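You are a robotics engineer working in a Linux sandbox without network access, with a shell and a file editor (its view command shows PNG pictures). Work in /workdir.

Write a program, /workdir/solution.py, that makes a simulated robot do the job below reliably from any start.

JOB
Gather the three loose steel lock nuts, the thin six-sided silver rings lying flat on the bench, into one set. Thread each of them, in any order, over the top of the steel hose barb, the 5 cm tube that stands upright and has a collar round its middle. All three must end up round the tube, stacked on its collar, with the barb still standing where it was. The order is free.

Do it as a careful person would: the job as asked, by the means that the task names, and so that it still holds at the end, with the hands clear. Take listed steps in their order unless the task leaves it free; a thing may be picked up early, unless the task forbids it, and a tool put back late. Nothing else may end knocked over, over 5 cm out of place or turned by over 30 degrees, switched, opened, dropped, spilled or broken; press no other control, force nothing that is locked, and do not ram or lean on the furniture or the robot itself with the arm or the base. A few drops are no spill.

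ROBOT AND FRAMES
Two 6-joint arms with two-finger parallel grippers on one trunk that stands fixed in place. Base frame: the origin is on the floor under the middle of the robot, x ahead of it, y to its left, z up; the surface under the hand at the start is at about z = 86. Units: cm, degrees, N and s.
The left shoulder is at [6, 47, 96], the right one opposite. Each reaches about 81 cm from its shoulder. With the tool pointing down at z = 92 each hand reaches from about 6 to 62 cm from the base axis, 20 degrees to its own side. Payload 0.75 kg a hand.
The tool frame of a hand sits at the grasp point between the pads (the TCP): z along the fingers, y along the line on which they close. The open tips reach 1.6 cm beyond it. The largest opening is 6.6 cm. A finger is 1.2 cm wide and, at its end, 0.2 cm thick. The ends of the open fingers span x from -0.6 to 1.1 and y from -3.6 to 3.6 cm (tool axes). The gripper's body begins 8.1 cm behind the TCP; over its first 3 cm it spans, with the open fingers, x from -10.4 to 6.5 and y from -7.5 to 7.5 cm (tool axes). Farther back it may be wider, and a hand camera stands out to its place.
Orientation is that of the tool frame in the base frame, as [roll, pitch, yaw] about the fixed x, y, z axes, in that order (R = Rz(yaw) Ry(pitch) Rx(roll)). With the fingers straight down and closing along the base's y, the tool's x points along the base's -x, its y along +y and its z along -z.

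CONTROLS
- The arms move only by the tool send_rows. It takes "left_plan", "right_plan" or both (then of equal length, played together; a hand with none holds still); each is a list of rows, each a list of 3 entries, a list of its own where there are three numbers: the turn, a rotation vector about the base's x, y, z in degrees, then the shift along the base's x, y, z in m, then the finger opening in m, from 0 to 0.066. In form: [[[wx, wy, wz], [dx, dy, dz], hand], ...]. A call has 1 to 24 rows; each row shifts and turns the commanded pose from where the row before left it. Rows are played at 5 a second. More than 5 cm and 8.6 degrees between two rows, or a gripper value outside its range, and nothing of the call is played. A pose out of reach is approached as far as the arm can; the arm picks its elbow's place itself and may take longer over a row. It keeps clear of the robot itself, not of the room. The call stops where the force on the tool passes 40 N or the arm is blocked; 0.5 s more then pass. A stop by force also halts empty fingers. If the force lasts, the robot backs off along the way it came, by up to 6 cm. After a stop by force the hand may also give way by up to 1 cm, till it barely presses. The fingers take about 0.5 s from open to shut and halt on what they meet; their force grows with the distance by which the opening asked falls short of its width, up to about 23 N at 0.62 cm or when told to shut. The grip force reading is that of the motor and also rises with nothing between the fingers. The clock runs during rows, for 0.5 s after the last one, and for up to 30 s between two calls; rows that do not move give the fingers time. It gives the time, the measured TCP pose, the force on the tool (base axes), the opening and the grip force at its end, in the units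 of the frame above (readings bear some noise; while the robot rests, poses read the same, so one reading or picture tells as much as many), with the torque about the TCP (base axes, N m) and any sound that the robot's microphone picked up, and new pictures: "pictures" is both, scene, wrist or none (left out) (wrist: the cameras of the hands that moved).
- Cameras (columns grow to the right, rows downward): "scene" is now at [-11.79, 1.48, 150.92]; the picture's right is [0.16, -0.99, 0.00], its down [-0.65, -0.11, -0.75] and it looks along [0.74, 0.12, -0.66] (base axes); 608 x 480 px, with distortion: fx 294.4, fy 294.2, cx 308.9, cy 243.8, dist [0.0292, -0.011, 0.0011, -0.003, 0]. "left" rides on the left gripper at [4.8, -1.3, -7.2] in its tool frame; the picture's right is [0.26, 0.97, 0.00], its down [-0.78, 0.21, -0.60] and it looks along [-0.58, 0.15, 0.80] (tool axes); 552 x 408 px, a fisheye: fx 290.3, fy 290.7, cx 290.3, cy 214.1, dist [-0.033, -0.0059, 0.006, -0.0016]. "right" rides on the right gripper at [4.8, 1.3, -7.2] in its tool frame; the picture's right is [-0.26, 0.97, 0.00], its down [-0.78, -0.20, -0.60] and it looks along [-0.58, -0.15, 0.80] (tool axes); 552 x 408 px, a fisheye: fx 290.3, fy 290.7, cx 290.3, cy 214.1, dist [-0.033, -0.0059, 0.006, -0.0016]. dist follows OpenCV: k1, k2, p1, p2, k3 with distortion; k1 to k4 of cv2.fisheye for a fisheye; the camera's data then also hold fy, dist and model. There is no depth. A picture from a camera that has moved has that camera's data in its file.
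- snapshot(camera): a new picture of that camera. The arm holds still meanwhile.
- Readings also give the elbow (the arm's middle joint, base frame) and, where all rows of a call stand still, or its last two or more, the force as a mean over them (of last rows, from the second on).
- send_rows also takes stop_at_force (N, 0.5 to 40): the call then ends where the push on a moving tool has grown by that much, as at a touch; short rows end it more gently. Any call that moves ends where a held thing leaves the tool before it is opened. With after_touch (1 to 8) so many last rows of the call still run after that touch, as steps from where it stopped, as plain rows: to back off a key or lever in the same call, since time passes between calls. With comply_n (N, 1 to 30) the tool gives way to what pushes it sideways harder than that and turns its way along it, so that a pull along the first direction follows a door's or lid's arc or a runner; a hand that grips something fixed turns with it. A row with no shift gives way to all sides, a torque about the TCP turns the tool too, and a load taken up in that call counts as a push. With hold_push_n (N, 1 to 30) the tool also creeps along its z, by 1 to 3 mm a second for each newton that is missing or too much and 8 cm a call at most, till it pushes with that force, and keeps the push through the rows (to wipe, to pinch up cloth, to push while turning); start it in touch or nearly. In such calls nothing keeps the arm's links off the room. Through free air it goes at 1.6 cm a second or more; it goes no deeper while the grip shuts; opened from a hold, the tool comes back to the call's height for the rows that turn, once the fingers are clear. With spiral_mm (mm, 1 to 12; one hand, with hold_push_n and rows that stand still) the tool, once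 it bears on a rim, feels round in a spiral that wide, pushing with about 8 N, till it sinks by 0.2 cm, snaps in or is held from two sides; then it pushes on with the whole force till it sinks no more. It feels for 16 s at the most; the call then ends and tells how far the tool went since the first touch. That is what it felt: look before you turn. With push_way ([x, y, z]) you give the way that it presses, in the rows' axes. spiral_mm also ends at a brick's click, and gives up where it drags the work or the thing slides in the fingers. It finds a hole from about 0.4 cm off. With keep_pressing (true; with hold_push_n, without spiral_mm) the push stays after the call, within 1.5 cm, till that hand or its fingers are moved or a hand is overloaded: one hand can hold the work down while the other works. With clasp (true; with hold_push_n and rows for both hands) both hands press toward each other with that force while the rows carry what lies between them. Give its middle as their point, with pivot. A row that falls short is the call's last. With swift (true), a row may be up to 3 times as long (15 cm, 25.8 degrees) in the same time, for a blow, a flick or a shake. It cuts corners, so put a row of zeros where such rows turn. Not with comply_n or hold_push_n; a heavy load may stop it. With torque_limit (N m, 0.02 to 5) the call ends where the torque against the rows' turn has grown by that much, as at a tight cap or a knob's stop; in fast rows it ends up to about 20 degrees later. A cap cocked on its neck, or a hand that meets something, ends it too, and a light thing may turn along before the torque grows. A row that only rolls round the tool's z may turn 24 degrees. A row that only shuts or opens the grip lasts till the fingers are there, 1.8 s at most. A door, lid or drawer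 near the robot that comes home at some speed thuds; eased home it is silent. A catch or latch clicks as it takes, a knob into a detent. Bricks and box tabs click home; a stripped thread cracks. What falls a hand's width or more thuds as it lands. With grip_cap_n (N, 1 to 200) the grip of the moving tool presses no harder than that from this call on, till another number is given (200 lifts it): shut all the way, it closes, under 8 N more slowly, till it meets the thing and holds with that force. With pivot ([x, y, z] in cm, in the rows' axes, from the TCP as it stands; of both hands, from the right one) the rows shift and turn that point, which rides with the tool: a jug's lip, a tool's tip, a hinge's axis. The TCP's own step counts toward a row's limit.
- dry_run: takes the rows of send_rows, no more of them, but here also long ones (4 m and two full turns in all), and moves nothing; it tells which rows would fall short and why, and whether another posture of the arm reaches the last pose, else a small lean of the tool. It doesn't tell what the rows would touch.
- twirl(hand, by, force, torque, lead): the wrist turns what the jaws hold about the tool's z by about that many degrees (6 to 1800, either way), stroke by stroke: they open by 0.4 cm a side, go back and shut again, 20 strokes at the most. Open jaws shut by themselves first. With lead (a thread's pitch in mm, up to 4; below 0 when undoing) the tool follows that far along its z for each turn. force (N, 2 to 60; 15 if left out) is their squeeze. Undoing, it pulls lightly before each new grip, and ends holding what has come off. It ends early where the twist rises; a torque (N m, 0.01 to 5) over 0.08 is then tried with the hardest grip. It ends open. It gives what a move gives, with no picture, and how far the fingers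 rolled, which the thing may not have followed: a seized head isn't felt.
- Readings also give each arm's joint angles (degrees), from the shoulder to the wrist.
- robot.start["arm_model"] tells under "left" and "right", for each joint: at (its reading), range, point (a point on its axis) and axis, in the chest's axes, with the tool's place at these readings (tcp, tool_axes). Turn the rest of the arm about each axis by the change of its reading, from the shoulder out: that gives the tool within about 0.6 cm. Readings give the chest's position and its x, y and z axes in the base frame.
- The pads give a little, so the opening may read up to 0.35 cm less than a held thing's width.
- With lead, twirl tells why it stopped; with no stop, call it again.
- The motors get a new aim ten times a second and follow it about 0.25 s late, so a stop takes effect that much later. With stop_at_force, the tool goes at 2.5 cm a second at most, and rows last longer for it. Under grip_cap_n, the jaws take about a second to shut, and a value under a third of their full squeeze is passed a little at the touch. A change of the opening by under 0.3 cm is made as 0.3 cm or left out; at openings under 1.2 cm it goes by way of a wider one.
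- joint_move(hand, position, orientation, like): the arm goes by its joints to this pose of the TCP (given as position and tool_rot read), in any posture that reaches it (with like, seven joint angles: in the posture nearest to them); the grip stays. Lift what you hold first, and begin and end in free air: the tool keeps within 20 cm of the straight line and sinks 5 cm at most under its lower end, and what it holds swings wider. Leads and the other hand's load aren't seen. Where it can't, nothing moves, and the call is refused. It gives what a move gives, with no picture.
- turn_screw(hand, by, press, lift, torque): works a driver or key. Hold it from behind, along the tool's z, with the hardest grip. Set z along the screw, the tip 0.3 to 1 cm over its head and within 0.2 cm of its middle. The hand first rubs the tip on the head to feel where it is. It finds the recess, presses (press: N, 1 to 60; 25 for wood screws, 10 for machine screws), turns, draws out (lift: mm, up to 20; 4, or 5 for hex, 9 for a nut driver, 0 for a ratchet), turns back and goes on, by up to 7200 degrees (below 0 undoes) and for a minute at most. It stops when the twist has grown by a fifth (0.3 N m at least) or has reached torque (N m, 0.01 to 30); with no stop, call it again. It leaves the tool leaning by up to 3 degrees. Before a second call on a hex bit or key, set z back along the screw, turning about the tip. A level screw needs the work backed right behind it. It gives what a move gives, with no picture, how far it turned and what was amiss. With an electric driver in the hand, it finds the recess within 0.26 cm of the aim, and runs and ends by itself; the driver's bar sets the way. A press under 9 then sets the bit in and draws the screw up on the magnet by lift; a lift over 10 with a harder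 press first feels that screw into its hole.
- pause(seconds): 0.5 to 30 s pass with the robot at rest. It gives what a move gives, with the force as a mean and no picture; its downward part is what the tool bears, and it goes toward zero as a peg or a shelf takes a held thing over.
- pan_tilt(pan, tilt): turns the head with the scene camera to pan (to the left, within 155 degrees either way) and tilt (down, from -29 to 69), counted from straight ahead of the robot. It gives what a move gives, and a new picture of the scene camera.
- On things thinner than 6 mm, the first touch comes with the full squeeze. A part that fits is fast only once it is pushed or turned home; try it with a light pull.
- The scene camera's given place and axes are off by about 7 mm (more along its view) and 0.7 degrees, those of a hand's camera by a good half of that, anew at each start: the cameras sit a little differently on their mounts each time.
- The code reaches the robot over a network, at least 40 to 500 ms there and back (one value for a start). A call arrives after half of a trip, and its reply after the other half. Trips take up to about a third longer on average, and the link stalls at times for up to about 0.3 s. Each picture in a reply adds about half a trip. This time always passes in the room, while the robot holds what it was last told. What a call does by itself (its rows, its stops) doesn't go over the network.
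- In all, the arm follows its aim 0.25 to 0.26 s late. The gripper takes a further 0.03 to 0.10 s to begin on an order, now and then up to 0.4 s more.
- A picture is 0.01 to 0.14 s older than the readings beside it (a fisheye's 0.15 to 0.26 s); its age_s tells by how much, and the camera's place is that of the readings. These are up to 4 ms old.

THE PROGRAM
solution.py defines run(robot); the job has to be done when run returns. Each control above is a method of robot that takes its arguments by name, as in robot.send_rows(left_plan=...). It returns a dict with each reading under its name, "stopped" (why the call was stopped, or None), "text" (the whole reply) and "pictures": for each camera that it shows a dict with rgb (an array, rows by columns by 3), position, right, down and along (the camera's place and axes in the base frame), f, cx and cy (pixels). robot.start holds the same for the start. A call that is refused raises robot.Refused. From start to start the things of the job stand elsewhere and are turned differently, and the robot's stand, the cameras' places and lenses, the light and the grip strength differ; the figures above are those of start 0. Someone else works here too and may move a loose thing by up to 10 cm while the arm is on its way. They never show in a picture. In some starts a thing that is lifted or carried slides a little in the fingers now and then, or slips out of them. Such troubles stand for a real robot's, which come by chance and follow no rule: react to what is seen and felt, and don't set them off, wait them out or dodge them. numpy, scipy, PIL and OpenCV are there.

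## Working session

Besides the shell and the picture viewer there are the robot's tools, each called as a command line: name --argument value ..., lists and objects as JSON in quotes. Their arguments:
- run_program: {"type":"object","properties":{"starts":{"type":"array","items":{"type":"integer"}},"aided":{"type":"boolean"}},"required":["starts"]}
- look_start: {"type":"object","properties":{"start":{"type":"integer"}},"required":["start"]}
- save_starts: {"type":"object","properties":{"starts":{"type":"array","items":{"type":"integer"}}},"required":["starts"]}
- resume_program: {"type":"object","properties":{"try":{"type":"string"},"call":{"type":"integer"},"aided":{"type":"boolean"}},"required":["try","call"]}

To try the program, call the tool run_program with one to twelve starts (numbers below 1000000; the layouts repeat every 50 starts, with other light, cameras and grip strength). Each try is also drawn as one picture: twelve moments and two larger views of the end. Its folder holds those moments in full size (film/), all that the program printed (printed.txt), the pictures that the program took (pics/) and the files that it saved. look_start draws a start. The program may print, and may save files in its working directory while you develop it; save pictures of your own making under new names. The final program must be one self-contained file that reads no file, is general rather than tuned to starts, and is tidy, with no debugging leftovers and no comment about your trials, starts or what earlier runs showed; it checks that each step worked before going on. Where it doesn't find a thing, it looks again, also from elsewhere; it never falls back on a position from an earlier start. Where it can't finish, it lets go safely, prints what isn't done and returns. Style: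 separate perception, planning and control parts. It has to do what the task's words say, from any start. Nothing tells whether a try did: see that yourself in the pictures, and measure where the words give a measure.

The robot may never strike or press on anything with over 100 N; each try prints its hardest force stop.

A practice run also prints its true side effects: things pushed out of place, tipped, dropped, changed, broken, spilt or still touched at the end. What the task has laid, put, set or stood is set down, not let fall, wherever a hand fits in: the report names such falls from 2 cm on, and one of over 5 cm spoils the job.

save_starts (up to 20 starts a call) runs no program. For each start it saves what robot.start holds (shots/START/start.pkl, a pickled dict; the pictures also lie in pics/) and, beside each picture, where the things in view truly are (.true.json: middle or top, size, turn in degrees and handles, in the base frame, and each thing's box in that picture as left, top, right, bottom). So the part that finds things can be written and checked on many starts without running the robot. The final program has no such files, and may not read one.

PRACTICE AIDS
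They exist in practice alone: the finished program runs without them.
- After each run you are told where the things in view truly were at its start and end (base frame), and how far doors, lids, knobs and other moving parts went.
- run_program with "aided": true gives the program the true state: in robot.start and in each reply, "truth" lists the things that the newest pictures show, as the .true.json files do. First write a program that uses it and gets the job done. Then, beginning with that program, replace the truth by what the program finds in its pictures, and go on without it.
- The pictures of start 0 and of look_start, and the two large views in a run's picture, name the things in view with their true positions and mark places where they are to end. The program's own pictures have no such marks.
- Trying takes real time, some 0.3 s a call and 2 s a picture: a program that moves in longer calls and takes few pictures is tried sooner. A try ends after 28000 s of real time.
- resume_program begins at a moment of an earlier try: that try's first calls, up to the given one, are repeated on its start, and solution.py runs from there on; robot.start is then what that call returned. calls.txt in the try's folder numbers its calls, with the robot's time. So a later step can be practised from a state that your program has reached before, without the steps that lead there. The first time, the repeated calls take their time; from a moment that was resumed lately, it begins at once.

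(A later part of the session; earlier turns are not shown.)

```bash
cd /workdir && cat src/a_base.py src/b_view.py
```

```text
"""Thread three lock nuts over an upright hose barb.

The hand leans so that its camera looks straight down through the nut that it holds. Each arm is
calibrated on the way from the grain of the bench, and every approach is steered by pictures.
Lengths are in cm, angles in radians, and poses in the base frame unless said otherwise.
"""
import itertools
from dataclasses import dataclass, replace
from functools import cached_property

import cv2
import numpy as np
from scipy.ndimage import map_coordinates
from scipy.spatial.transform import Rotation

DEG = np.pi / 180
UP = np.array([0.0, 0.0, 1.0])
SIDES = {"right": -1, "left": 1}

BENCH = 86.0
NUT_COUNT = 3
NUT_HEIGHT, NUT_BORE, NUT_FLAT, NUT_CORNER = 0.4, 0.75, 0.9, 1.04
BARB_TOP, BARB_BORE, BARB_LIP = BENCH + 5.1, 0.36, 0.53
COLLAR_TOP, COLLAR_RIM = BENCH + 2.45, 0.9

# A finger's end in the tool frame, and how its edges run back per cm of its length.
TIP_FRONT, TIP_BACK, TIP_END, TIP_THICKNESS = 0.844, -0.142, 1.635, 0.186
FRONT_SLOPE, BACK_SLOPE, INNER_SLOPE, OUTER_SLOPE = 0.208, -0.344, 0.091, 0.409
WIDE_OPEN = 6.6


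class Trouble(Exception):
    """A step did not work out; the job may go on with another try."""


class Stuck(Exception):
    """There is no way to go on."""


# ------------------------------------------------------------------------------------ geometry

def turn(vector):
    """Rotation matrix of a rotation vector."""
    return cv2.Rodrigues(np.array(vector, float))[0]


def turn_vector(matrix):
    return Rotation.from_matrix(matrix).as_rotvec()


def squared_up(columns):
    """The rotation matrix nearest to three rounded axes."""
    return Rotation.from_matrix(np.array(columns, float).T).as_matrix()


def wrap(angle, period=2 * np.pi):
    return (angle + period / 2) % period - period / 2


def spot(xy, height):
    return np.array([xy[0], xy[1], height], float)


def apart(a, b):
    """Horizontal distance between two places."""
    return float(np.hypot(a[0] - b[0], a[1] - b[1]))


def compass(angles):
    """Horizontal unit vectors."""
    angles = np.asarray(angles, float)
    return np.stack([np.cos(angles), np.sin(angles), np.zeros_like(angles)], -1)


def slopes(function, x, step=1e-5):
    """A vector function's value and its Jacobian."""
    value = function(x)
    return value, np.array([function(x + d) - value for d in step * np.eye(len(x))]).T / step


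@dataclass
class Pose:
    R: np.ndarray
    t: np.ndarray

    def __matmul__(self, other):
        return Pose(self.R @ other.R, self.place(other.t))

    def place(self, points):
        return np.asarray(points, float) @ self.R.T + self.t

    def local(self, points):
        return (np.asarray(points, float) - self.t) @ self.R

    def inverse(self):
        return Pose(self.R.T, -self.t @ self.R)

    def shifted(self, shift):
        return Pose(self.R, self.t + shift)


def tool_reading(reply, side):
    angles = reply[side + "_tool_rot"]
    return Pose(Rotation.from_euler("xyz", angles, degrees=True).as_matrix(),
                np.array(reply[side + "_position"], float))


class Chain:
    """Kinematics of one arm, from the model that the robot gives."""

    JOINTS = [0, 1, 3, 4, 5, 6]

    def __init__(self, start, side):
        model = start["arm_model"][side]
        chest = np.array(start["chest position"], float)
        axes = np.array(model["axis"], float)[self.JOINTS]
        self.axes = axes / np.linalg.norm(axes, axis=1, keepdims=True)
        self.points = np.array(model["point"], float)[self.JOINTS] + chest
        self.zero = np.radians(model["at"])[self.JOINTS]
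        self.limits = np.radians(model["range"])[self.JOINTS].T
        self.tool = Pose(squared_up(model["tool_axes"]), model["tcp"] + chest)
        self.shoulder, elbow, wrist = self.points[[1, 2, 4]]
        self.span = np.linalg.norm(elbow - self.shoulder) + np.linalg.norm(wrist - elbow)
        self.wrist = self.tool.local(wrist)
        self.sense = np.sign(self.axes[0] @ UP)

    def _walk(self, joints):
        link, axes, points = Pose(np.eye(3), np.zeros(3)), [], []
        for axis, point, angle in zip(self.axes, self.points, joints - self.zero):
            axes.append(link.R @ axis)
            points.append(link.place(point))
            R = turn(axis * angle)
            link = link @ Pose(R, point - R @ point)
        return link @ self.tool, np.array(axes), np.array(points)

    def pose(self, joints):
        return self._walk(joints)[0]

    def solve(self, goal, seed):
        """The joint angles near the seed that give the pose, or None."""
        joints = np.array(seed, float)
        for _ in range(40):
            pose, axes, points = self._walk(joints)
            error = np.r_[goal.t - pose.t, turn_vector(goal.R @ pose.R.T)]
            if np.abs(error).max() < 1e-6:
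                return joints
            jacobian = np.vstack([np.cross(axes, pose.t - points).T, axes.T])
            step = np.linalg.lstsq(jacobian, error, rcond=None)[0]
            joints += step * min(1.0, 0.4 / np.abs(step).max())
        return None

    def slack(self, goal):
        """How much farther the wrist could be from the shoulder."""
        return self.span - np.linalg.norm(goal.place(self.wrist) - self.shoulder)

    def bearing(self, place):
        return np.arctan2(*(place[:2] - self.shoulder[:2])[::-1])

    def posture(self, goal, margin=6 * DEG):
        """Elbow-up joint angles for a hand that points downward, or None if out of range."""
        if self.slack(goal) < 0.6:
            return None
        bearing = self.bearing(goal.place(self.wrist))
        roll = wrap(bearing + np.pi - np.arctan2(goal.R[1, 0], goal.R[0, 0]))
        joints = self.solve(goal, [self.sense * bearing, 20 * DEG, 80 * DEG, 0.0, 70 * DEG, self.sense * roll])
        if joints is None:
            return None
        joints = wrap(joints)
        low, high = self.limits
        in_range = np.all((joints > low + margin) & (joints < high - margin))
        return joints if in_range and joints[4] > 15 * DEG else None


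# ---------------------------------------------------------------------------------- perception

AROUND = np.arange(48) * np.pi / 24


class View:
    """A fisheye picture and the pose of the camera that took it."""

    def __init__(self, picture, pose, joints=None):
        self.rgb = picture["rgb"].astype(np.float32)
        self.focal = np.array([picture["f"], picture["fy"]])
        self.middle = np.array([picture["cx"], picture["cy"]])
        self.dist = np.r_[picture["dist"][::-1], 1.0]
        self.pose, self.joints = pose, joints

    def project(self, points, pose=None):
        local = (pose or self.pose).local(points)
        radius = np.hypot(local[..., 0], local[..., 1]) + 1e-12
        angle = np.arctan2(radius, local[..., 2])
        scale = angle * np.polyval(self.dist, angle ** 2) / radius
        return local[..., :2] * scale[..., None] * self.focal + self.middle

    def on_level(self, pixels, height, pose=None):
        """Where the rays of these pixels meet a level plane."""
        pose = pose or self.pose
        flat = (pixels - self.middle) / self.focal
        angle = bent = np.linalg.norm(flat, axis=-1, keepdims=True) + 1e-12
        for _ in range(6):
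            angle = bent / np.polyval(self.dist, angle ** 2)
        rays = np.concatenate([flat * np.sin(angle) / bent, np.cos(angle)], -1) @ pose.R.T
        return pose.t + rays * (height - pose.t[2]) / rays[..., 2:]

    def from_above(self, image, centre, cells, step, border=np.nan):
        """The image laid out on a level grid round centre; columns run along x, rows along y."""
        ticks = np.arange(-cells, cells + 1) * step
        x, y = np.meshgrid(ticks, ticks)
        pixels = self.project(np.dstack([x, y, 0 * x]) + centre).astype(np.float32)
        return cv2.remap(image, pixels, None, cv2.INTER_LINEAR, borderValue=border)

    def round_about(self, image, centre, radius):
        """The image's values on a level circle."""
        return sample(image, self.project(centre + radius * compass(AROUND)))

    @cached_property
    def raw_light(self):
        return np.log(self.rgb.mean(2) + 10)

    @cached_property
    def light(self):
        return blurred(self.raw_light, 0.7)

    @cached_property
    def blueness(self):
        return blurred(np.log((self.rgb[..., 2] + 10) / (self.rgb[..., 0] + 10)), 0.7)

    @cached_property
    def grain(self):
        """The fine pattern of the wood; NaN on the fingers and in burnt-out glare."""
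        grey = blurred(self.rgb.mean(2), 1.5)
        usable = ((grey > 0.4 * np.percentile(grey, 70)) & (grey < 245)).astype(np.uint8)
        usable = cv2.erode(usable, np.ones((11, 11), np.uint8), borderValue=0)
        grain = np.clip(blurred(self.raw_light, 0.8) - blurred(self.raw_light, 3.0), -0.04, 0.04)
        return np.where(usable, grain, np.float32("nan"))


def blurred(image, sigma):
    return cv2.GaussianBlur(image, (0, 0), sigma)


def sample(image, pixels):
    return map_coordinates(image, [pixels[..., 1], pixels[..., 0]], order=1, mode="nearest")


def summit(before, at, after):
    """Offset of a parabola's top from the middle one of three samples."""
    return np.clip((before - after) / (2 * np.minimum(before + after - 2 * at, -1e-9)), -1, 1)


def edge_normals(view, points, tangents, pose=None):
    pixels = view.project(points, pose)
    along = view.project(points + 0.01 * tangents, pose) - pixels
    along /= np.linalg.norm(along, axis=1, keepdims=True)
    return pixels, along[:, ::-1] * [-1, 1]


def fit_outline(view, image, outline, spread, reaches):
    """Fit outline(x) -> (points, tangents) to the edges at which the image rises.

    Seen from the camera, the brighter side lies to the right of each tangent. x starts at zero
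    and is expected within spread. Gives x and the share of the outline that lies on an edge.
    """
    x, spread = np.zeros(len(spread)), np.asarray(spread, float)
    for reach in reaches:
        pixels, normals = edge_normals(view, *outline(x))
        offsets = np.arange(-reach - 0.75, reach + 0.76, 0.25)
        profile = sample(image, pixels[:, None] + offsets[:, None] * normals[:, None])
        rise, rows = profile[:, 6:] - profile[:, :-6], np.arange(len(pixels))
        best = np.clip(rise.argmax(1), 1, rise.shape[1] - 2)
        found = offsets[best + 3] + 0.25 * summit(*(rise[rows, best + d] for d in (-1, 0, 1)))
        edges = pixels + found[:, None] * normals
        strength = np.clip(rise[rows, best] / 0.05, 0, 1)

        def misses(y):
            return ((view.project(outline(y)[0]) - edges) * normals).sum(1)

        for _ in range(3):
            miss, jacobian = slopes(misses, x)
            weighted = jacobian.T * strength / (1 + (4 * miss / reach) ** 2) / 0.5 ** 2
            x = x - np.linalg.solve(weighted @ jacobian + np.diag(spread ** -2),
                                    weighted @ miss + x / spread ** 2)
    return x, float(np.mean(strength * (np.abs(misses(x)) < 1.0)))


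def finger_outline(width):
    """The edges of both fingers against the bench, in the tool frame."""
    points, tangents = [], []
    for side in (-1, 1):
        y = side * width / 2
        edges = [((TIP_FRONT, y), (TIP_BACK - TIP_FRONT, 0, 0), np.linspace(0.2, 0.8, 8), side),
                 ((TIP_BACK, y), (BACK_SLOPE, side * INNER_SLOPE, -1), np.linspace(0.3, 3, 14), side),
                 ((TIP_FRONT, y + side * TIP_THICKNESS), (FRONT_SLOPE, side * OUTER_SLOPE, -1),
                  np.linspace(0.3, 2.5, 14), -side)]
        for begin, way, lengths, sense in edges:
            points += [spot(begin, TIP_END) + length * np.array(way) for length in lengths]
            tangents += [sense * np.array(way, float)] * len(lengths)
    return np.array(points), np.array(tangents)


def find_mount(picture, tool, width):
    """The camera's pose in the tool frame, from where it sees the fingers; and the fit's share."""
    given = Pose(squared_up([picture[key] for key in ("right", "down", "along")]),
                 np.array(picture["position"], float))
    view = View(picture, tool.inverse() @ given)
    points, tangents = finger_outline(width)
    normals = edge_normals(view, points, tangents)[1]
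    ticks = np.arange(-1.5, 1.51, 0.1)
    shifts = np.stack(np.meshgrid(ticks, ticks, ticks), -1).reshape(-1, 3)
    pixels, soft = view.project(points + shifts[:, None]), blurred(view.raw_light, 1.5)
    rise = sample(soft, pixels + 2 * normals) - sample(soft, pixels - 2 * normals)
    shift = shifts[rise.sum(1).argmax()]

    def moved(x):
        return Pose(turn(x[3:]), shift + x[:3])

    x, share = fit_outline(view, blurred(view.rgb.mean(2), 0.7) / 200,
                           lambda x: (moved(x).place(points), tangents),
                           [0.3] * 3 + [0.4 * DEG] * 3, (6, 4, 3, 3))
    return moved(x).inverse() @ view.pose, share


def match_grain(first, second, search=14, patch=16, cells=240):
    """Pixels of two views that show the same spots of the bench."""
    step = (max(first.pose.t[2], second.pose.t[2]) - BENCH) / first.focal[0]
    centre = spot((first.pose.t + second.pose.t) / 2, BENCH)
    one, two = (view.from_above(view.grain, centre, cells, step) for view in (first, second))
    edge, pairs = patch + search, []
    for row in range(edge, 2 * cells - edge, 22):
        for column in range(edge, 2 * cells - edge, 22):
            piece = one[row - patch:row + patch + 1, column - patch:column + patch + 1]
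            field = two[row - edge:row + edge + 1, column - edge:column + edge + 1]
            if np.isnan(piece).any() or np.isnan(field[search:-search, search:-search]).any():
                continue
            likeness = cv2.matchTemplate(np.nan_to_num(field), piece, cv2.TM_CCOEFF_NORMED)
            _, best, _, (i, j) = cv2.minMaxLoc(likeness)
            if best > 0.45 and 0 < i < 2 * search and 0 < j < 2 * search:
                fine = summit(*likeness[j, i - 1:i + 2]), summit(*likeness[j - 1:j + 2, i])
                here = np.array([column, row]) - cells
                pairs.append([spot(here, 0), spot(here + fine + (i - search, j - search), 0)])
    pairs = np.reshape(pairs, (-1, 2, 3)) * step + centre
    return first.project(pairs[:, 0]), second.project(pairs[:, 1])


class Eye:
    """A hand's camera. It learns by how much the arm's joints truly lie off their readings."""

    PRIOR = np.array([0.3, 0.6, 0.8, 3.0, 3.0, 3.0]) * DEG
    PLAY = np.array([0.08, 0.06, 0.06, 0.1, 0.1, 0.1]) * DEG
    DRIFT = np.array([0.005, 0.03, 0.03, 0.03, 0.03, 0.03]) * DEG

    def __init__(self, chain):
        self.chain = chain
        self.mount = None
        self.offsets = np.zeros(6)
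        self.doubt = np.diag(self.PRIOR ** 2)
        self.last = None

    def camera(self, joints):
        return self.chain.pose(joints) @ self.mount

    def see(self, picture, joints):
        """Place a picture that was taken at these joint readings, and learn from it."""
        view = View(picture, self.camera(joints + self.offsets), joints)
        if self.last is not None:
            self._learn(self.last, view)
        self.last = view
        return view

    def place_anew(self, view):
        """Give an earlier view the benefit of what has been learnt since."""
        view.pose = self.camera(view.joints + self.offsets)

    def _learn(self, old, new):
        """Make the two views agree on the bench; x holds the offsets and each view's play."""
        old_pixels, new_pixels = match_grain(old, new)
        if len(old_pixels) < 20:
            return

        def misses(x):
            points = old.on_level(old_pixels, BENCH, self.camera(old.joints + x[:6] + x[6:12]))
            return (new.project(points, self.camera(new.joints + x[:6] + x[12:])) - new_pixels).ravel()

        prior = np.diag(np.r_[np.zeros(6), self.PLAY ** -2, self.PLAY ** -2])
        prior[:6, :6] = np.linalg.inv(self.doubt + np.diag(self.DRIFT ** 2))
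        x = expected = np.r_[self.offsets, np.zeros(12)]
        for tolerance in (8, 4, 2, 1, 0.6, 0.4, 0.4):
            miss, jacobian = slopes(misses, x)
            distance = np.hypot(miss[::2], miss[1::2])
            weighted = jacobian.T * np.repeat(1 / (1 + (distance / tolerance) ** 2) ** 2, 2) / 0.6 ** 2
            information = weighted @ jacobian + prior
            x = x - np.linalg.solve(information, weighted @ miss + prior @ (x - expected))
        self.note = (len(distance), int(np.sum(distance < 0.7)), float(np.median(distance)), x[6:] / DEG)  # DEV
        if np.sum(distance < 0.7) >= max(15, 0.4 * len(distance)):
            self.offsets, self.doubt = x[:6], np.linalg.inv(information)[:6, :6]
            self.place_anew(new)
```

```bash
cd /workdir && cat src/c_find.py
```

```text
def ring_response(plan, step, bright, dark, ranks):
    """By how much a level picture is brighter at some radii round each cell than at others.

    Twenty directions are ranked, weakest first, and those of the given ranks count.
    """
    def brightest(way, radii):
        return np.max([cv2.warpAffine(plan, np.c_[np.eye(2), -way[:2] * radius / step], plan.shape,
                                      borderValue=np.nan) for radius in radii], axis=0)

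    rises = [brightest(way, bright) - brightest(way, dark) for way in compass(np.arange(20) * np.pi / 10)]
    return np.sort(np.nan_to_num(rises), axis=0)[ranks].mean(0)


def find_rings(view, image, centre, extent, pattern, least):
    """Places and scores of the rings on the level of centre within extent of it, best first."""
    step = (view.pose.t[2] - centre[2]) / view.focal[0]
    cells = int((extent + 1.5) / step)
    response = ring_response(view.from_above(image, centre, cells, step), step, *pattern)
    size = 2 * int(1.2 / step) + 1
    tops = (response >= cv2.dilate(response, np.ones((size, size), np.uint8))) & (response > least)
    found = []
    for row, column in np.argwhere(tops[1:-1, 1:-1]) + 1:
        fine = summit(*response[row, column - 1:column + 2]), summit(*response[row - 1:row + 2, column])
        place = centre + spot((np.array([column, row]) + fine - cells) * step, 0)
        if apart(place, centre) < extent:
            found.append((place, float(response[row, column])))
    return sorted(found, key=lambda entry: -entry[1])


def find_bores(view, near, extent, least=0.5):
    """Dark round spots at the height of the barb's top."""
    pattern = [0.46, 0.55], [0.15], slice(0, 4)
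    return find_rings(view, view.light, spot(near, BARB_TOP), extent, pattern, least)


def circle(centre, ahead, aside, angles):
    """Points and tangents of an ellipse; ahead and aside are its half axes."""
    cos, sin = np.cos(angles)[:, None], np.sin(angles)[:, None]
    return centre + cos * ahead + sin * aside, cos * aside - sin * ahead


def fit_bore(view, near, extent):
    """The middle of the barb's top from the edge of its bore, or None if no bore shows there."""
    for top, _ in find_bores(view, near, extent, least=0.35):
        def outline(x):
            radius = BARB_BORE + x[2]
            return circle(top + spot(x, 0), radius * compass(0.0), radius * compass(np.pi / 2), AROUND)

        x, share = fit_outline(view, view.light, outline, (0.15, 0.15, 0.02), (3, 2, 1.5))
        note("bore", top, _, x, share)  # DEV
        if share > 0.65:
            return top + spot(x, 0)
    return None


def fit_hole(view, middle, ahead, aside):
    """The hole of a held nut over bare wood: its middle, its length along ahead, the fit's share."""
    inside = view.project(np.vstack([circle(middle, r * ahead, r * aside, AROUND)[0] for r in (0.1, 0.3)]))
    unlike = np.hypot(view.blueness - np.median(sample(view.blueness, inside)),
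                      0.4 * (view.light - np.median(sample(view.light, inside))))

    def rim(shift, radius):
        points = circle(middle + shift * ahead, radius * ahead, radius * aside, AROUND)[0]
        return np.sqrt(sample(unlike, view.project(points))).mean()

    shift = max(np.arange(-0.6, 0.61, 0.03), key=lambda s: rim(s, 0.8) - rim(s, 0.6))

    def centre(x):
        return middle + (shift + x[0]) * ahead + x[1] * aside

    def outline(x):
        radius = NUT_BORE + x[2]
        return circle(centre(x), (radius + x[3]) * ahead, radius * aside, AROUND)

    x, share = fit_outline(view, unlike, outline, (0.2, 0.04, 0.03, 0.1), (4, 2.5, 2))
    return centre(x), x[2], x[3], share


def hold_likeness(before, after, middle, ahead, aside):
    """How alike two views show the rim of a held nut that the first one has at this place."""
    rim = np.vstack([circle(middle, r * ahead, r * aside, AROUND)[0] for r in np.arange(0.74, 0.92, 0.03)])
    pixels = before.project(rim)
    return float(np.corrcoef([sample(view.light, pixels) for view in (before, after)])[0, 1])


@dataclass
class Nut:
    """A loose nut: its place on the bench, the direction of a corner, and how plainly each showed."""
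    place: np.ndarray
    yaw: float
    score: float = 0.3
    corners: float = 0.1
    on_edge: bool = False


def footprint(view, height):
    """The middle and radius of the part of a level that the camera sees steeply enough."""
    return view.pose.t, 0.85 * (view.pose.t[2] - height)


def in_work_zone(place):
    """Whether a place is on the low part of the bench, in front of the robot."""
    return place[0] < 64 and abs(place[1]) < 47


def find_nuts(view, near, extent):
    """Thin steel rings on the bench.

    Steel is bluer than wood. In glare it is only brighter, and its bevelled corners are dark.
    """
    pattern, nuts = ([0.78, 0.88], [0.4, 1.3], slice(1, 9)), []
    for image, least, glare in ((view.blueness, 0.07, False), (view.light, 0.04, True)):
        for place, score in find_rings(view, image, spot(near, BENCH + 0.3), extent, pattern, least):
            middle, hole, ring, rim, outside = (view.round_about(image, place, radius)
                                                for radius in (0.2, 0.58, 0.85, 0.97, 1.3))
            thin = np.median(ring) - np.median(hole) > 0.4 * score
            on_wood = not glare or np.percentile(np.abs(middle - outside), 70) < 0.45
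            if thin and on_wood and all(apart(place, nut.place) > 1.0 for nut in nuts):
                wave = np.mean(rim * np.exp(6j * AROUND)) * (-1 if glare else 1)
                nuts.append(Nut(spot(place, BENCH), np.angle(wave) / 6, score, abs(wave) / score))
    return nuts


def find_nuts_on_edge(view, near, extent):
    """Short steel bars amid open bench, as the top flat of a standing nut shows."""
    pattern, nuts = ([0.1], [1.2], slice(0, 6)), []
    for top, score in find_rings(view, view.blueness, spot(near, BENCH + 2 * NUT_FLAT), extent, pattern, 0.12):
        if np.isnan(view.round_about(view.grain, top, 1.7)).mean() < 0.15:
            wave = np.mean(view.round_about(view.blueness, top, 0.45) * np.exp(2j * AROUND))
            nuts.append(Nut(spot(top, BENCH), np.angle(wave) / 2, score, abs(wave) / score, on_edge=True))
    return nuts


def loose_nuts(view, barb, find=find_nuts):
    """The nuts on the bench in this view; what the barb covers is left out."""
    barb = next((top for top, _ in find_bores(view, barb, 2.0)), barb)

    def gap(nut):
        pixel = view.project(nut.place + UP * (2 * NUT_FLAT if nut.on_edge else 0.3))
        return min(apart(view.on_level(pixel, z), barb) for z in np.linspace(BENCH, BARB_TOP, 12))

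    return [nut for nut in find(view, *footprint(view, BENCH)) if in_work_zone(nut.place) and gap(nut) > 1.0]


def barb_guesses(views):
    """Dark spots that may be the barb's top; those that many views show plainly come first."""
    found = [entry for view in views for entry in find_bores(view, *footprint(view, BARB_TOP))]

    def support(entry):
        return sum(score for place, score in found if apart(place, entry[0]) < 0.5)

    return [place for place, _ in sorted(found, key=support, reverse=True) if in_work_zone(place)]


class Bench:
    """What is known of the things on the bench."""

    def __init__(self):
        self.barb = None      # the middle of its top
        self.nuts = []        # the loose ones
        self.tried = []       # where nuts were tried for
        self.falls = []       # where nuts slipped out of the fingers
        self.specks = []      # where other steel things showed before anything was touched

    def add(self, nuts):
        """Take in the nuts of one view, in place of what other views showed thereabouts."""
        for nut in nuts:
            self.forget(nut.place, 3.0)
        self.nuts += nuts

    def forget(self, place, radius=1.5):
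        self.nuts = self.others(place, radius)

    def others(self, place, radius=1.5):
        return [nut for nut in self.nuts if apart(nut.place, place) > radius]

    def tries(self, nut):
        return sum(apart(place, nut.place) < 2.0 for place in self.tried)

    def promising(self):
        return [nut for nut in self.nuts if self.tries(nut) < 3]

    def came_by_fall(self, nut):
        """Whether this has turned up anew near where a nut fell."""
        return (any(apart(nut.place, fall) < 16 for fall in self.falls)
                and all(apart(nut.place, speck) > 2.0 for speck in self.specks))
```

```bash
cd /workdir && cat src/d_plan.py src/e_arm.py
```

```text
# ------------------------------------------------------------------------------------ planning

LEAN, FAR_LEAN = 27 * DEG, 33 * DEG
LEAN_COSTS = {LEAN: 0.0, FAR_LEAN: 2.0, 13 * DEG: 8.0, 0.0: 9.0}
TIP = np.array([0.0, 0.0, TIP_END])
GRIP_OPEN, NUDGE_RUN = 3.3, 2.2
CARRY_HEIGHT, TRAVEL_HEIGHT, SURVEY_HEIGHT = BENCH + 3.2, BARB_TOP + 3.2, BENCH + 13.0


@dataclass
class Stance:
    """The way that a hand faces, how far it leans back, and how far behind its middle it takes a nut."""
    heading: float
    lean: float = LEAN
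    setback: float = 0.0

    @property
    def ahead(self):
        return compass(self.heading)

    @property
    def aside(self):
        return compass(self.heading + np.pi / 2)

    @property
    def forward(self):
        """The level way ahead in the tool frame."""
        return np.array([np.cos(self.lean), 0.0, np.sin(self.lean)])

    @property
    def seat(self):
        """The middle of a well held nut's underside in the tool frame."""
        ahead = np.interp(self.lean, [0, LEAN], [0.49, 0.15]) + self.setback
        return TIP + (TIP_BACK, 0, 0) + ahead * self.forward

    def over(self, place, point=None):
        """The pose that has a point of the tool, or else its seat, at this place."""
        R = turn(UP * self.heading) @ turn([0, -self.lean, 0]) @ np.diag([1.0, -1.0, -1.0])
        return Pose(R, place - R @ (self.seat if point is None else point))


def hand_hull():
    """Points on the fingers, as far open as they are near things, and on the gripper's body."""
    depth, across, outward = np.meshgrid(np.arange(0, 9.7, 0.25), np.linspace(0, 1, 9), np.linspace(0, 1, 4))
    x = across * (TIP_FRONT + FRONT_SLOPE * depth) + (1 - across) * (TIP_BACK + BACK_SLOPE * depth)
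    y = outward * (GRIP_OPEN / 2 + TIP_THICKNESS + OUTER_SLOPE * depth) + (1 - outward) * NUT_FLAT
    finger = np.stack([x, y, TIP_END - depth], -1).reshape(-1, 3)
    body = np.meshgrid(np.linspace(-10.4, 6.5, 20), np.linspace(-7.5, 7.5, 18), np.linspace(-8.1, -14.1, 7))
    return np.vstack([finger, finger * (1, -1, 1), np.stack(body, -1).reshape(-1, 3)])


HULL = hand_hull()


def way_up(place, barb, height):
    """The point at this height on the way between a nut's place and the free air.

    Close to the barb the way slants, to get out from under the collar.
    """
    away = max(0.0, 2.8 / max(apart(place, barb), 1.0) - 1) * np.clip(height / 1.5, 0, 1)
    return place + spot(place - barb, 0) * away + UP * height


def least_gap(poses, barb, nuts=()):
    """The least gap between the things and the hand in these poses."""
    points = np.vstack([pose.place(HULL) for pose in poses])
    points = points[points[:, 2] < BARB_TOP + 0.8]
    girth = np.where(points[:, 2] < COLLAR_TOP - 0.8, BARB_LIP, COLLAR_RIM)
    gaps = [np.linalg.norm(points[:, :2] - barb[:2], axis=1) - girth]
    low = points[points[:, 2] < BENCH + NUT_HEIGHT + 0.8]
    gaps += [np.linalg.norm(low[:, :2] - nut.place[:2], axis=1) - NUT_CORNER for nut in nuts]
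    return np.concatenate(gaps).min()


def clearance(stance, place, barb, nuts):
    """The least gap between the things and the hand on its way down to a place."""
    return least_gap([stance.over(way_up(place, barb, height)) for height in (0, 0.5, 1, 1.5, 2.2)], barb, nuts)


def at_height(pose, height):
    """The pose, shifted up or down till the fingertips are at this height."""
    return pose.shifted(UP * (height - pose.place(TIP)[2]))


def within_reach(chain, pose):
    """The pose, drawn toward the shoulder as far as it needs to be."""
    while chain.slack(pose) < 1.0:
        pose = pose.shifted(-0.25 * compass(chain.bearing(pose.place(chain.wrist))))
    return pose


def best_stance(arm, place, stances, barb=None, nuts=()):
    """The merit and the stance that suits best at a place; the stance is None if none will do."""
    best = -np.inf, None
    for stance in stances:
        pose = stance.over(place)
        joints, slack = arm.chain.posture(pose), arm.chain.slack(pose)
        if joints is None or slack < 1.0:
            continue
        gap = np.inf if barb is None else clearance(stance, place, barb, nuts)
        merit = (min(slack, 7.0) + 10 * min(gap, 1.0) + 1.5 * min(gap, 3.0)
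                 - LEAN_COSTS[stance.lean] - 7 * stance.setback - 0.4 * abs(joints[5] - arm.joints[5]))
        if gap > 0.15 and merit > best[0]:
            best = merit, stance
    return best


def outward(arm, place):
    """A stance that reaches far, with the hand's roll on the side where it is now."""
    return Stance(arm.chain.bearing(place) + np.copysign(25 * DEG, arm.chain.sense * arm.joints[5]))


def plan_grip(arm, nut, bench):
    stances = [Stance(nut.yaw + k * 60 * DEG, lean, setback)
               for k in range(6) for lean in LEAN_COSTS for setback in (0.0, 0.3) if lean >= LEAN or not setback]
    return best_stance(arm, nut.place, stances, bench.barb, bench.others(nut.place))


def plan_nudge(arm, nut, bench):
    """The merit and the stance in which shut fingers push a standing nut over, to where there is room."""
    def all_the_way(stance):
        return min((best_stance(arm, nut.place + step * stance.ahead, [stance], bench.barb, bench.others(nut.place))
                    for step in (-NUDGE_RUN, 0.0, 1.5)), key=lambda plan: plan[0])

    stances = [Stance(nut.yaw + side * 90 * DEG, lean) for side in (-1, 1) for lean in (LEAN, 0.0)]
    return max(map(all_the_way, stances), key=lambda plan: plan[0])


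def plan_carry(arm, stance, place, barb):
    """Poses that take a held nut low over the bench to above a place; none if there is no such way.

    The way gives the barb a wide berth, and goes no farther out on the bench than its ends.
    """
    first, last = (within_reach(arm.chain, at_height(pose, CARRY_HEIGHT)) for pose in (arm.pose, stance.over(place)))
    outmost = max(first.place(TIP)[0], last.place(TIP)[0]) + 2.0

    def free(begin, end):
        postures = [arm.chain.posture(pose, 0.0) for pose in (begin, end)]
        if any(joints is None for joints in postures):
            return False
        poses = [at_height(arm.chain.pose(joints), CARRY_HEIGHT - 1) for joints in np.linspace(*postures, 30)]
        return max(pose.place(TIP)[0] for pose in poses) < outmost and least_gap(poses, barb) > 3.6

    turns = [at_height(stance.over(barb + 10.5 * way), CARRY_HEIGHT) for way in compass(np.arange(12) * np.pi / 6)]
    turns.sort(key=lambda pose: apart(first.t, pose.t) + apart(pose.t, last.t))
    ways = [[first, last]] + [[first, pose, last] for pose in turns]
    return next((way for way in ways if all(map(free, way, way[1:]))), [])


def swung(arm, grip, place, swings):
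    """Stances that keep a held nut level, facing so many degrees off the arm's way to a place."""
    return [replace(grip, heading=arm.chain.bearing(place) + swing * DEG) for swing in swings]


def plan_threading(arm, grip, barb):
    """The stance in which this arm threads the nut that it holds, or None."""
    if grip.lean < LEAN:
        return None
    return best_stance(arm, barb + UP, swung(arm, grip, barb, (-25, -15, 15, 25)))[1]


def choose_threaders(arms, barb):
    """The arms that reach the barb with ease, or else the one that reaches it best."""
    slacks = {arm: arm.chain.slack(outward(arm, barb).over(barb + UP)) for arm in arms}
    return [arm for arm in arms if slacks[arm] >= min(3.5, max(slacks.values()))]


def choose_nut(arm, bench):
    """A plain nut that has seldom been tried for, on this arm's side."""
    return max(bench.nuts, key=lambda nut: min(nut.score, 0.1) - 0.03 * bench.tries(nut)
               - 0.0002 * apart(nut.place, arm.chain.shoulder))


def choose_arm(arms, active, nut, bench):
    """The arm to handle this nut: one that can thread it too, if it has a good stance there."""
    threaders = choose_threaders(arms, bench.barb)
    plan = plan_nudge if nut.on_edge else plan_grip

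    def merit(arm):
        fit = max(plan(arm, nut, bench)[0], -apart(nut.place, arm.chain.shoulder))
        return fit + 4.0 * (arm in threaders) + (arm is active)

    return max(arms, key=merit)


def plan_rest(arm, grip, arms, bench):
    """A free place, and the stance there, where this arm can leave a nut for a threading arm."""
    threaders = choose_threaders(arms, bench.barb)

    def cost(place):
        reach = max(apart(place, arm.chain.shoulder),
                    min(apart(place, other.chain.shoulder) for other in threaders))
        return max(reach, 54.0) + 0.05 * apart(place, arm.pose.t)

    for place in sorted((spot((x, y), BENCH) for x in range(26, 40, 2) for y in range(-24, 25, 2)), key=cost):
        if apart(place, bench.barb) > 8 and all(apart(place, nut.place) > 6 for nut in bench.nuts):
            stances = swung(arm, grip, place, (-60, -30, 30, 60))
            stance = best_stance(arm, place, stances, bench.barb, bench.nuts)[1]
            if stance and clearance(stance, place, bench.barb, bench.nuts) > 2.5:
                return place, stance
    raise Trouble("there is no free place to set the nut down")


def can_look_from(arm, place):
    pose = outward(arm, place).over(place)
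    near = within_reach(arm.chain, pose)
    return apart(near.t, pose.t) < 8 and arm.chain.posture(near) is not None


def barb_stations(arm, top):
    """Two places from which the camera sees the barb's top beyond the fingers."""
    stance = outward(arm, top)
    return [spot(top - 4 * stance.ahead + side * stance.aside, TRAVEL_HEIGHT) for side in (-3, 3)]


def survey_stations(side):
    """Where an arm looks first; the short steps at the outset serve its calibration."""
    return [spot((x, y * SIDES[side]), SURVEY_HEIGHT)
            for x, y in [(35, 22), (35, 17), (30, 17), (23, 21), (23, 5), (35, 4), (47, 5), (47, 21)]]


def search_stations(near, attempt):
    """Places to look from for a missing thing: round where it was, then all over the bench."""
    ring = near + 7 * compass(np.arange(4) * np.pi / 2 + attempt)
    x0, y0 = [(0, 0), (5, 6), (2, 3)][attempt % 3]
    grid = [np.array([x + x0, y + y0]) for x in (21, 31, 41, 51) for y in range(-42, 43, 12)]
    grid.sort(key=lambda place: apart(place, near) + 10 * (place[1] * near[1] < 0))
    return [spot((max(place[0], 21), place[1]), SURVEY_HEIGHT - 2 * (attempt % 2))
            for place in [near, *ring, *grid]]


# ------------------------------------------------------------------------------------- control

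class Arm:
    """One arm with its hand and camera. Goals are true poses; play and friction are made up for."""

    # How far a joint rests short of its command after going down and after going up in angle,
    # how that grows with each cm of reach, and how much of a miss is learnt for the way that
    # it went and for the other way.
    LAG = np.array([[-0.14, 0.0, -0.8, -0.05, -0.25, -0.15], [0.14, 0.65, 0.0, 0.2, 0.15, 0.15]]) * DEG
    SAG = np.array([[0, -0.048, 0, 0, 0, 0], [0, -0.018, 0, 0, 0, 0]]) * DEG
    GAINS = np.array([[0.6, 0.7, 0.4, 0.4, 0.4, 0.4], [0.2, 0.0, 0.35, 0.35, 0.35, 0.35]])
    ROWS = 24

    def __init__(self, robot, side):
        self.robot, self.side = robot, side
        self.chain = Chain(robot.start, side)
        self.eye = Eye(self.chain)
        self.lag = self.LAG.copy()
        self._read(robot.start)
        self.command, self.command_known = self.joints, False
        self.opening = min(self.width, WIDE_OPEN)

    @property
    def pose(self):
        return self.chain.pose(self.joints + self.eye.offsets)

    @property
    def holding(self):
        """Whether the fingers have been shut and stand as far apart as a nut's flats."""
        return self.opening < NUT_FLAT and -0.35 < self.width - 2 * NUT_FLAT < 0.07

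    def _read(self, reply):
        angles = np.radians(reply[self.side + "_joint angles"])[Chain.JOINTS]
        joints = self.chain.solve(tool_reading(reply, self.side), angles)
        self.joints = angles if joints is None else joints
        self.width = reply[self.side + "_width"]
        self.reply = reply

    def rise_to(self, height):
        """Go straight up by an absolute command, which also tells what the arm now aims at."""
        pose = self.chain.pose(self.joints)
        pose = within_reach(self.chain, pose.shifted(UP * max(1.0, height - pose.t[2])))
        angles = Rotation.from_matrix(pose.R).as_euler("xyz", degrees=True)
        self.command_known = True
        self._read(self.robot.joint_move(hand=self.side, position=pose.t.tolist(), orientation=angles.tolist(),
                                         like=self.reply[self.side + "_joint angles"]))
        self.command = self.chain.solve(pose, self.joints)

    def _play(self, path, openings=None, look=False):
        """Send one row for each of these joint commands."""
        poses = [self.chain.pose(joints) for joints in [self.command, *path]]
        openings = [self.opening] * len(path) if openings is None else openings
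        rows = [[(turn_vector(b.R @ a.R.T) / DEG).tolist(), ((b.t - a.t) / 100).tolist(), float(opening / 100)]
                for a, b, opening in zip(poses, poses[1:], openings)]
        for first in range(0, len(rows), self.ROWS):
            pictures = "wrist" if look and first + self.ROWS >= len(rows) else "none"
            plan = {self.side + "_plan": rows[first:first + self.ROWS]}
            self._read(self.robot.send_rows(pictures=pictures, **plan))
            if self.reply["stopped"]:
                self.command, self.command_known = self.joints, False
                raise Trouble(f"the {self.side} arm was stopped: {self.reply['stopped']}")
            self.command = path[:first + self.ROWS][-1]

    def _commands(self, joints):
        """The commands that leave the joints at these angles, coming from above and from below."""
        return joints + self.lag + self.SAG * apart(self.chain.pose(joints).t, self.chain.shoulder)

    def _level_path(self, begin, end, count):
        """Joint commands from one posture to another that keep the fingertips on an even slope."""
        heights = np.linspace(*(self.chain.pose(joints).place(TIP)[2] for joints in (begin, end)), count)
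        path = []
        for joints, height in zip(np.linspace(begin, end, count), heights):
            lifted = self.chain.solve(at_height(self.chain.pose(joints), height), joints)
            path.append(joints if lifted is None else lifted)
        return path

    def move(self, goal, pace=3.0, free=True):
        """Go to the pose at pace cm a row. Only moves in free air teach the joints' lag."""
        target = self.chain.posture(goal, 0.0)
        if target is None:
            raise Trouble(f"the {self.side} arm cannot reach {goal.t.round(1)}")
        target = target - self.eye.offsets
        moving = np.abs(target - self.joints) > 0.04 * DEG
        way, each = (target > self.joints).astype(int), np.arange(6)
        begin, end = (np.where(moving, self._commands(joints)[way, each], self.command)
                      for joints in (self.joints, target))
        was = self.joints  # DEV
        probes = [self.chain.pose(joints) for joints in np.linspace(begin, end, 9)]
        count = 8 * max(max(np.linalg.norm(b.t - a.t) / pace,
                            np.linalg.norm(turn_vector(b.R @ a.R.T)) / (7.0 * DEG))
                        for a, b in zip(probes, probes[1:]))
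        self._play([*self._level_path(begin, end, int(count) + 2), end])
        if free:
            miss = moving * np.clip(target - self.joints, -DEG, DEG)
            self.lag[way, each] += self.GAINS[0] * miss
            self.lag[1 - way, each] += self.GAINS[1] * miss
        note("move", self, (target - self.joints) / DEG, goal, (self.joints - was) / DEG)  # DEV

    def rise(self, pace=1.0):
        """Go up until the hand is clear of everything on the bench."""
        if not self.command_known:
            self.rise_to(TRAVEL_HEIGHT + 3.0)
        if self.pose.place(TIP)[2] < TRAVEL_HEIGHT - 1.0:
            self.move(within_reach(self.chain, at_height(self.pose, TRAVEL_HEIGHT)), pace)

    def travel(self, goal):
        """Cross to the pose, or to above it where it lies low."""
        self.rise()
        self.move(within_reach(self.chain, at_height(goal, max(TRAVEL_HEIGHT, goal.place(TIP)[2]))))

    def park(self):
        place = np.array([27.0, 36.0 * SIDES[self.side], BENCH + 16])
        self.travel(outward(self, place).over(place))

    def settle(self, goal, point, tolerance, pace=1.0):
        """Bring a point of the tool over its place in the goal, to within the tolerance."""
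        aim = goal
        for _ in range(7):
            self.move(aim, pace)
            miss = self.pose.place(point) - goal.place(point)
            if abs(miss[2]) < 0.3 and np.hypot(*miss[:2]) < tolerance:
                return True
            aim = goal.shifted(UP * np.clip(miss[2], -0.15, 0.15))
        return False

    def ease(self):
        """Aim at where the arm is, so that it no longer presses on what it touches."""
        self._play([self._commands(self.joints).mean(0)] * 2)

    def set_fingers(self, opening, pace=WIDE_OPEN):
        steps = np.linspace(self.width, opening, int(abs(opening - self.width) / pace) + 2)[1:]
        self.opening = opening
        self._play([self.command] * (len(steps) + 1), [*steps, opening])

    def look(self):
        self._play([self.command], look=True)
        picture = self.reply["pictures"][self.side]
        if self.eye.mount is None:
            self.eye.mount, share = find_mount(picture, tool_reading(self.reply, self.side), self.width)
            note("mount", share)  # DEV
        view = self.eye.see(picture, self.joints)
        note("look", self, view)  # DEV
        return view


class Team:
    """Both arms. Only one of them works over the bench at a time; the other waits at its side."""

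    def __init__(self, robot):
        self.arms = [Arm(robot, side) for side in SIDES]

    def get_ready(self):
        for arm in self.arms:
            arm.rise_to(BENCH + 20)
        for arm in self.arms:
            arm.park()

    def use(self, arm):
        if arm is not self.arm:
            self.arm.park()
            self.arm = arm
        return arm

    def use_for(self, place):
        """Change arms if the other one is much better placed, unless this one holds a nut."""
        nearest = min(self.arms, key=lambda arm: apart(place, arm.chain.shoulder))
        keep = self.arm.holding or apart(place, self.arm.chain.shoulder) < 66
        return self.use(self.arm if keep else nearest)
```

```bash
cd /workdir && cat src/f_scout.py src/z_dev.py
```

```text
class Scout:
    """Carries the hands' cameras over the bench and notes what they show."""

    SEARCHES, NEAR = 3, 8.0

    def __init__(self, team, bench):
        self.team, self.bench = team, bench
        self.missed_at = np.array([35.0, 0.0, BENCH])
        self.vain_searches = 0

    def look_from(self, place):
        arm = self.team.arm
        if not arm.holding and arm.opening < WIDE_OPEN:
            arm.set_fingers(WIDE_OPEN)
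        arm.travel(outward(arm, place).over(place))
        return arm.look()

    def survey(self):
        views = []
        for arm in self.team.arms:
            self.team.use(arm)
            own = [self.look_from(place) for place in survey_stations(arm.side)]
            for view in own:
                arm.eye.place_anew(view)
            views += own
        self.locate_barb(barb_guesses(views))
        for view in views:
            self.bench.add(loose_nuts(view, self.bench.barb))
            self.bench.specks += [speck.place for speck in find_nuts_on_edge(view, *footprint(view, BENCH))]
        note("map", self.bench.barb, [(n.place[:2].round(1).tolist(), round(n.score, 2), round(float(n.corners), 3)) for n in self.bench.nuts])  # DEV

    def search(self, near, attempt):
        """Give views of the whole bench one by one, the nearest to a place first."""
        for place in search_stations(near, attempt):
            arm = self.team.use_for(place)
            if can_look_from(arm, place):
                yield self.look_from(place)

    def confirm_barb(self, guess):
        """Look at a dark spot from two sides: only the barb's top stays at its place."""
        arm = self.team.use_for(guess)
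        places = [place for place in barb_stations(arm, guess) if can_look_from(arm, place)]
        views, top = [], guess
        for place, extent in zip(places, (3.0, 0.35)):
            views.append(self.look_from(place))
            top = fit_bore(views[-1], top, extent)
            if top is None:
                return False
        if len(views) < 2:
            return False
        self.bench.barb = top
        for view in views:
            self.bench.add(loose_nuts(view, top))
        return True

    def locate_barb(self, guesses):
        """Try these places for the barb, and then what a search turns up."""
        near = self.missed_at if self.bench.barb is None else self.bench.barb
        further = (guess for attempt in range(2) for view in self.search(near, attempt)
                   for guess in barb_guesses([view])[:2])
        refuted = []
        for guess in itertools.chain(guesses[:8], further):
            if sum(apart(guess, place) < 1.5 for place in refuted) < 2:
                note("guess", guess)  # DEV
                if self.confirm_barb(guess):
                    return
                refuted.append(guess)
        raise Stuck("the barb is not to be seen standing")

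    def sight_barb(self, view, radius):
        """The barb's top in this view. If it is not where it was, it is searched for."""
        top = fit_bore(view, self.bench.barb, radius)
        if top is None:
            self.locate_barb([self.bench.barb, *barb_guesses([view])])
            raise Trouble("the barb did not show where it was expected")
        self.bench.barb = top
        return top

    def mind_barb(self, view, place):
        """Make sure of the barb if it stands, or seems to, near a place where the hand will go down."""
        spots = [top for top, _ in find_bores(view, place, self.NEAR, least=0.7)]
        if spots or apart(self.bench.barb, place) < self.NEAR:
            self.locate_barb([self.bench.barb, *spots])

    def search_nut(self):
        """Look round until a nut is known that has not been tried for again and again."""
        while not self.bench.promising():
            if self.vain_searches == self.SEARCHES:
                raise Stuck("no further nut is to be seen")
            for view in self.search(self.missed_at, self.vain_searches):
                self.bench.add(loose_nuts(view, self.bench.barb) or self.nuts_on_edge(view))
                if self.bench.promising():
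                    return
            self.vain_searches += 1
            self.bench.tried.clear()

    def sight_nut(self, view, place, radius):
        """The nut that should lie at this place; what else the view shows is noted too."""
        for top, _ in find_bores(view, self.bench.barb, 0.8)[:1]:
            self.bench.barb = top
        seen = loose_nuts(view, self.bench.barb)
        note("seen", [(n.place[:2].round(2).tolist(), round(n.score, 2), round(float(n.corners), 3), round(n.yaw / DEG)) for n in seen])  # DEV
        self.bench.forget(place)
        self.bench.add([nut for nut in seen if nut.corners > 0.02 or apart(nut.place, place) > radius])
        near = [nut for nut in seen if nut.corners > 0.02 and apart(nut.place, place) <= radius]
        if not near:
            self.missed_at = place
            raise Trouble("no nut lies where one was expected")
        return min(near, key=lambda nut: apart(nut.place, place))

    def nuts_on_edge(self, view):
        return list(filter(self.bench.came_by_fall, loose_nuts(view, self.bench.barb, find_nuts_on_edge)))

    def sight_on_edge(self, place):
        """The nut that should stand on its edge at this place, as it shows from straight above."""
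        view = self.look_from(place)
        flat = loose_nuts(view, self.bench.barb)
        self.bench.forget(place)
        self.bench.add(flat)
        for nut in self.nuts_on_edge(view):
            note("on edge", nut)  # DEV
            if apart(nut.place, place) < 2.0 and nut.corners > 0.05 and not any(
                    apart(nut.place, other.place) < 1.4 for other in flat):
                return nut
        raise Trouble("no nut stands where one seemed to")

    def strays(self):
        """Loose nuts beside the barb, such as one that fell off its top."""
        return [nut for nut in self.bench.promising() if apart(nut.place, self.bench.barb) < self.NEAR]


import pickle as _pickle, sys as _sys, os as _os
np.set_printoptions(precision=2, suppress=True, linewidth=220)
_LOG = []
_NOTES = open("notes.txt", "w")
_print = print
def _write(*a):
    _print(*a, file=_NOTES, flush=True)
def print(*a):
    _write(*a); _print(*a)
def note(kind, *a):
    who = _sys._getframe(2).f_code.co_name
    if kind == "move":
        arm, err, goal, dq = a
        p = arm.pose; tip = np.array([0, 0, TIP_END])
        _write(f"{arm.reply['t']:6.1f} {arm.side[0]} {who:10.10s} tip", p.place(tip), "miss", p.place(tip) - goal.place(tip), "q", err, f"w {arm.width:.2f}", "lag", (arm.command - arm.joints) / DEG, "r", round(apart(p.t, arm.chain.shoulder), 1), "dq", dq)
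    elif kind == "look":
        arm, v = a
        pic = arm.reply["pictures"][arm.side]; n = getattr(arm.eye, "note", None); arm.eye.note = None
        truth = [t for t in arm.reply.get("truth") or [] if t["name"] in ("steel lock nut", "steel hose barb")]
        _LOG.append(dict(who=who, side=arm.side, t=arm.reply["t"], R=v.pose.R, p=v.pose.t, width=arm.width, truth=truth, joints=arm.joints, offsets=arm.eye.offsets,
                         mount=(arm.eye.mount.R, arm.eye.mount.t), pic={k: x for k, x in pic.items() if k != "rgb"}, png=cv2.imencode(".png", pic["rgb"])[1]))
        _write(f"{arm.reply['t']:6.1f} {arm.side[0]} LOOK {len(_LOG) - 1} {who} off", arm.eye.offsets / DEG, n and (n[:2], round(n[2], 2)), n[3][6:] if n else "", f"w {arm.width:.2f}",
              [(t["name"][-3:], *t["centre"], t["tilt"]) for t in truth if apart(t["centre"], arm.pose.t) < 4])
    else:
        _write("      ", kind, *a)
_run = run
def run(robot):
    try:
        _run(robot)
    finally:
        _pickle.dump(_LOG, open("log.pkl", "wb"))
```

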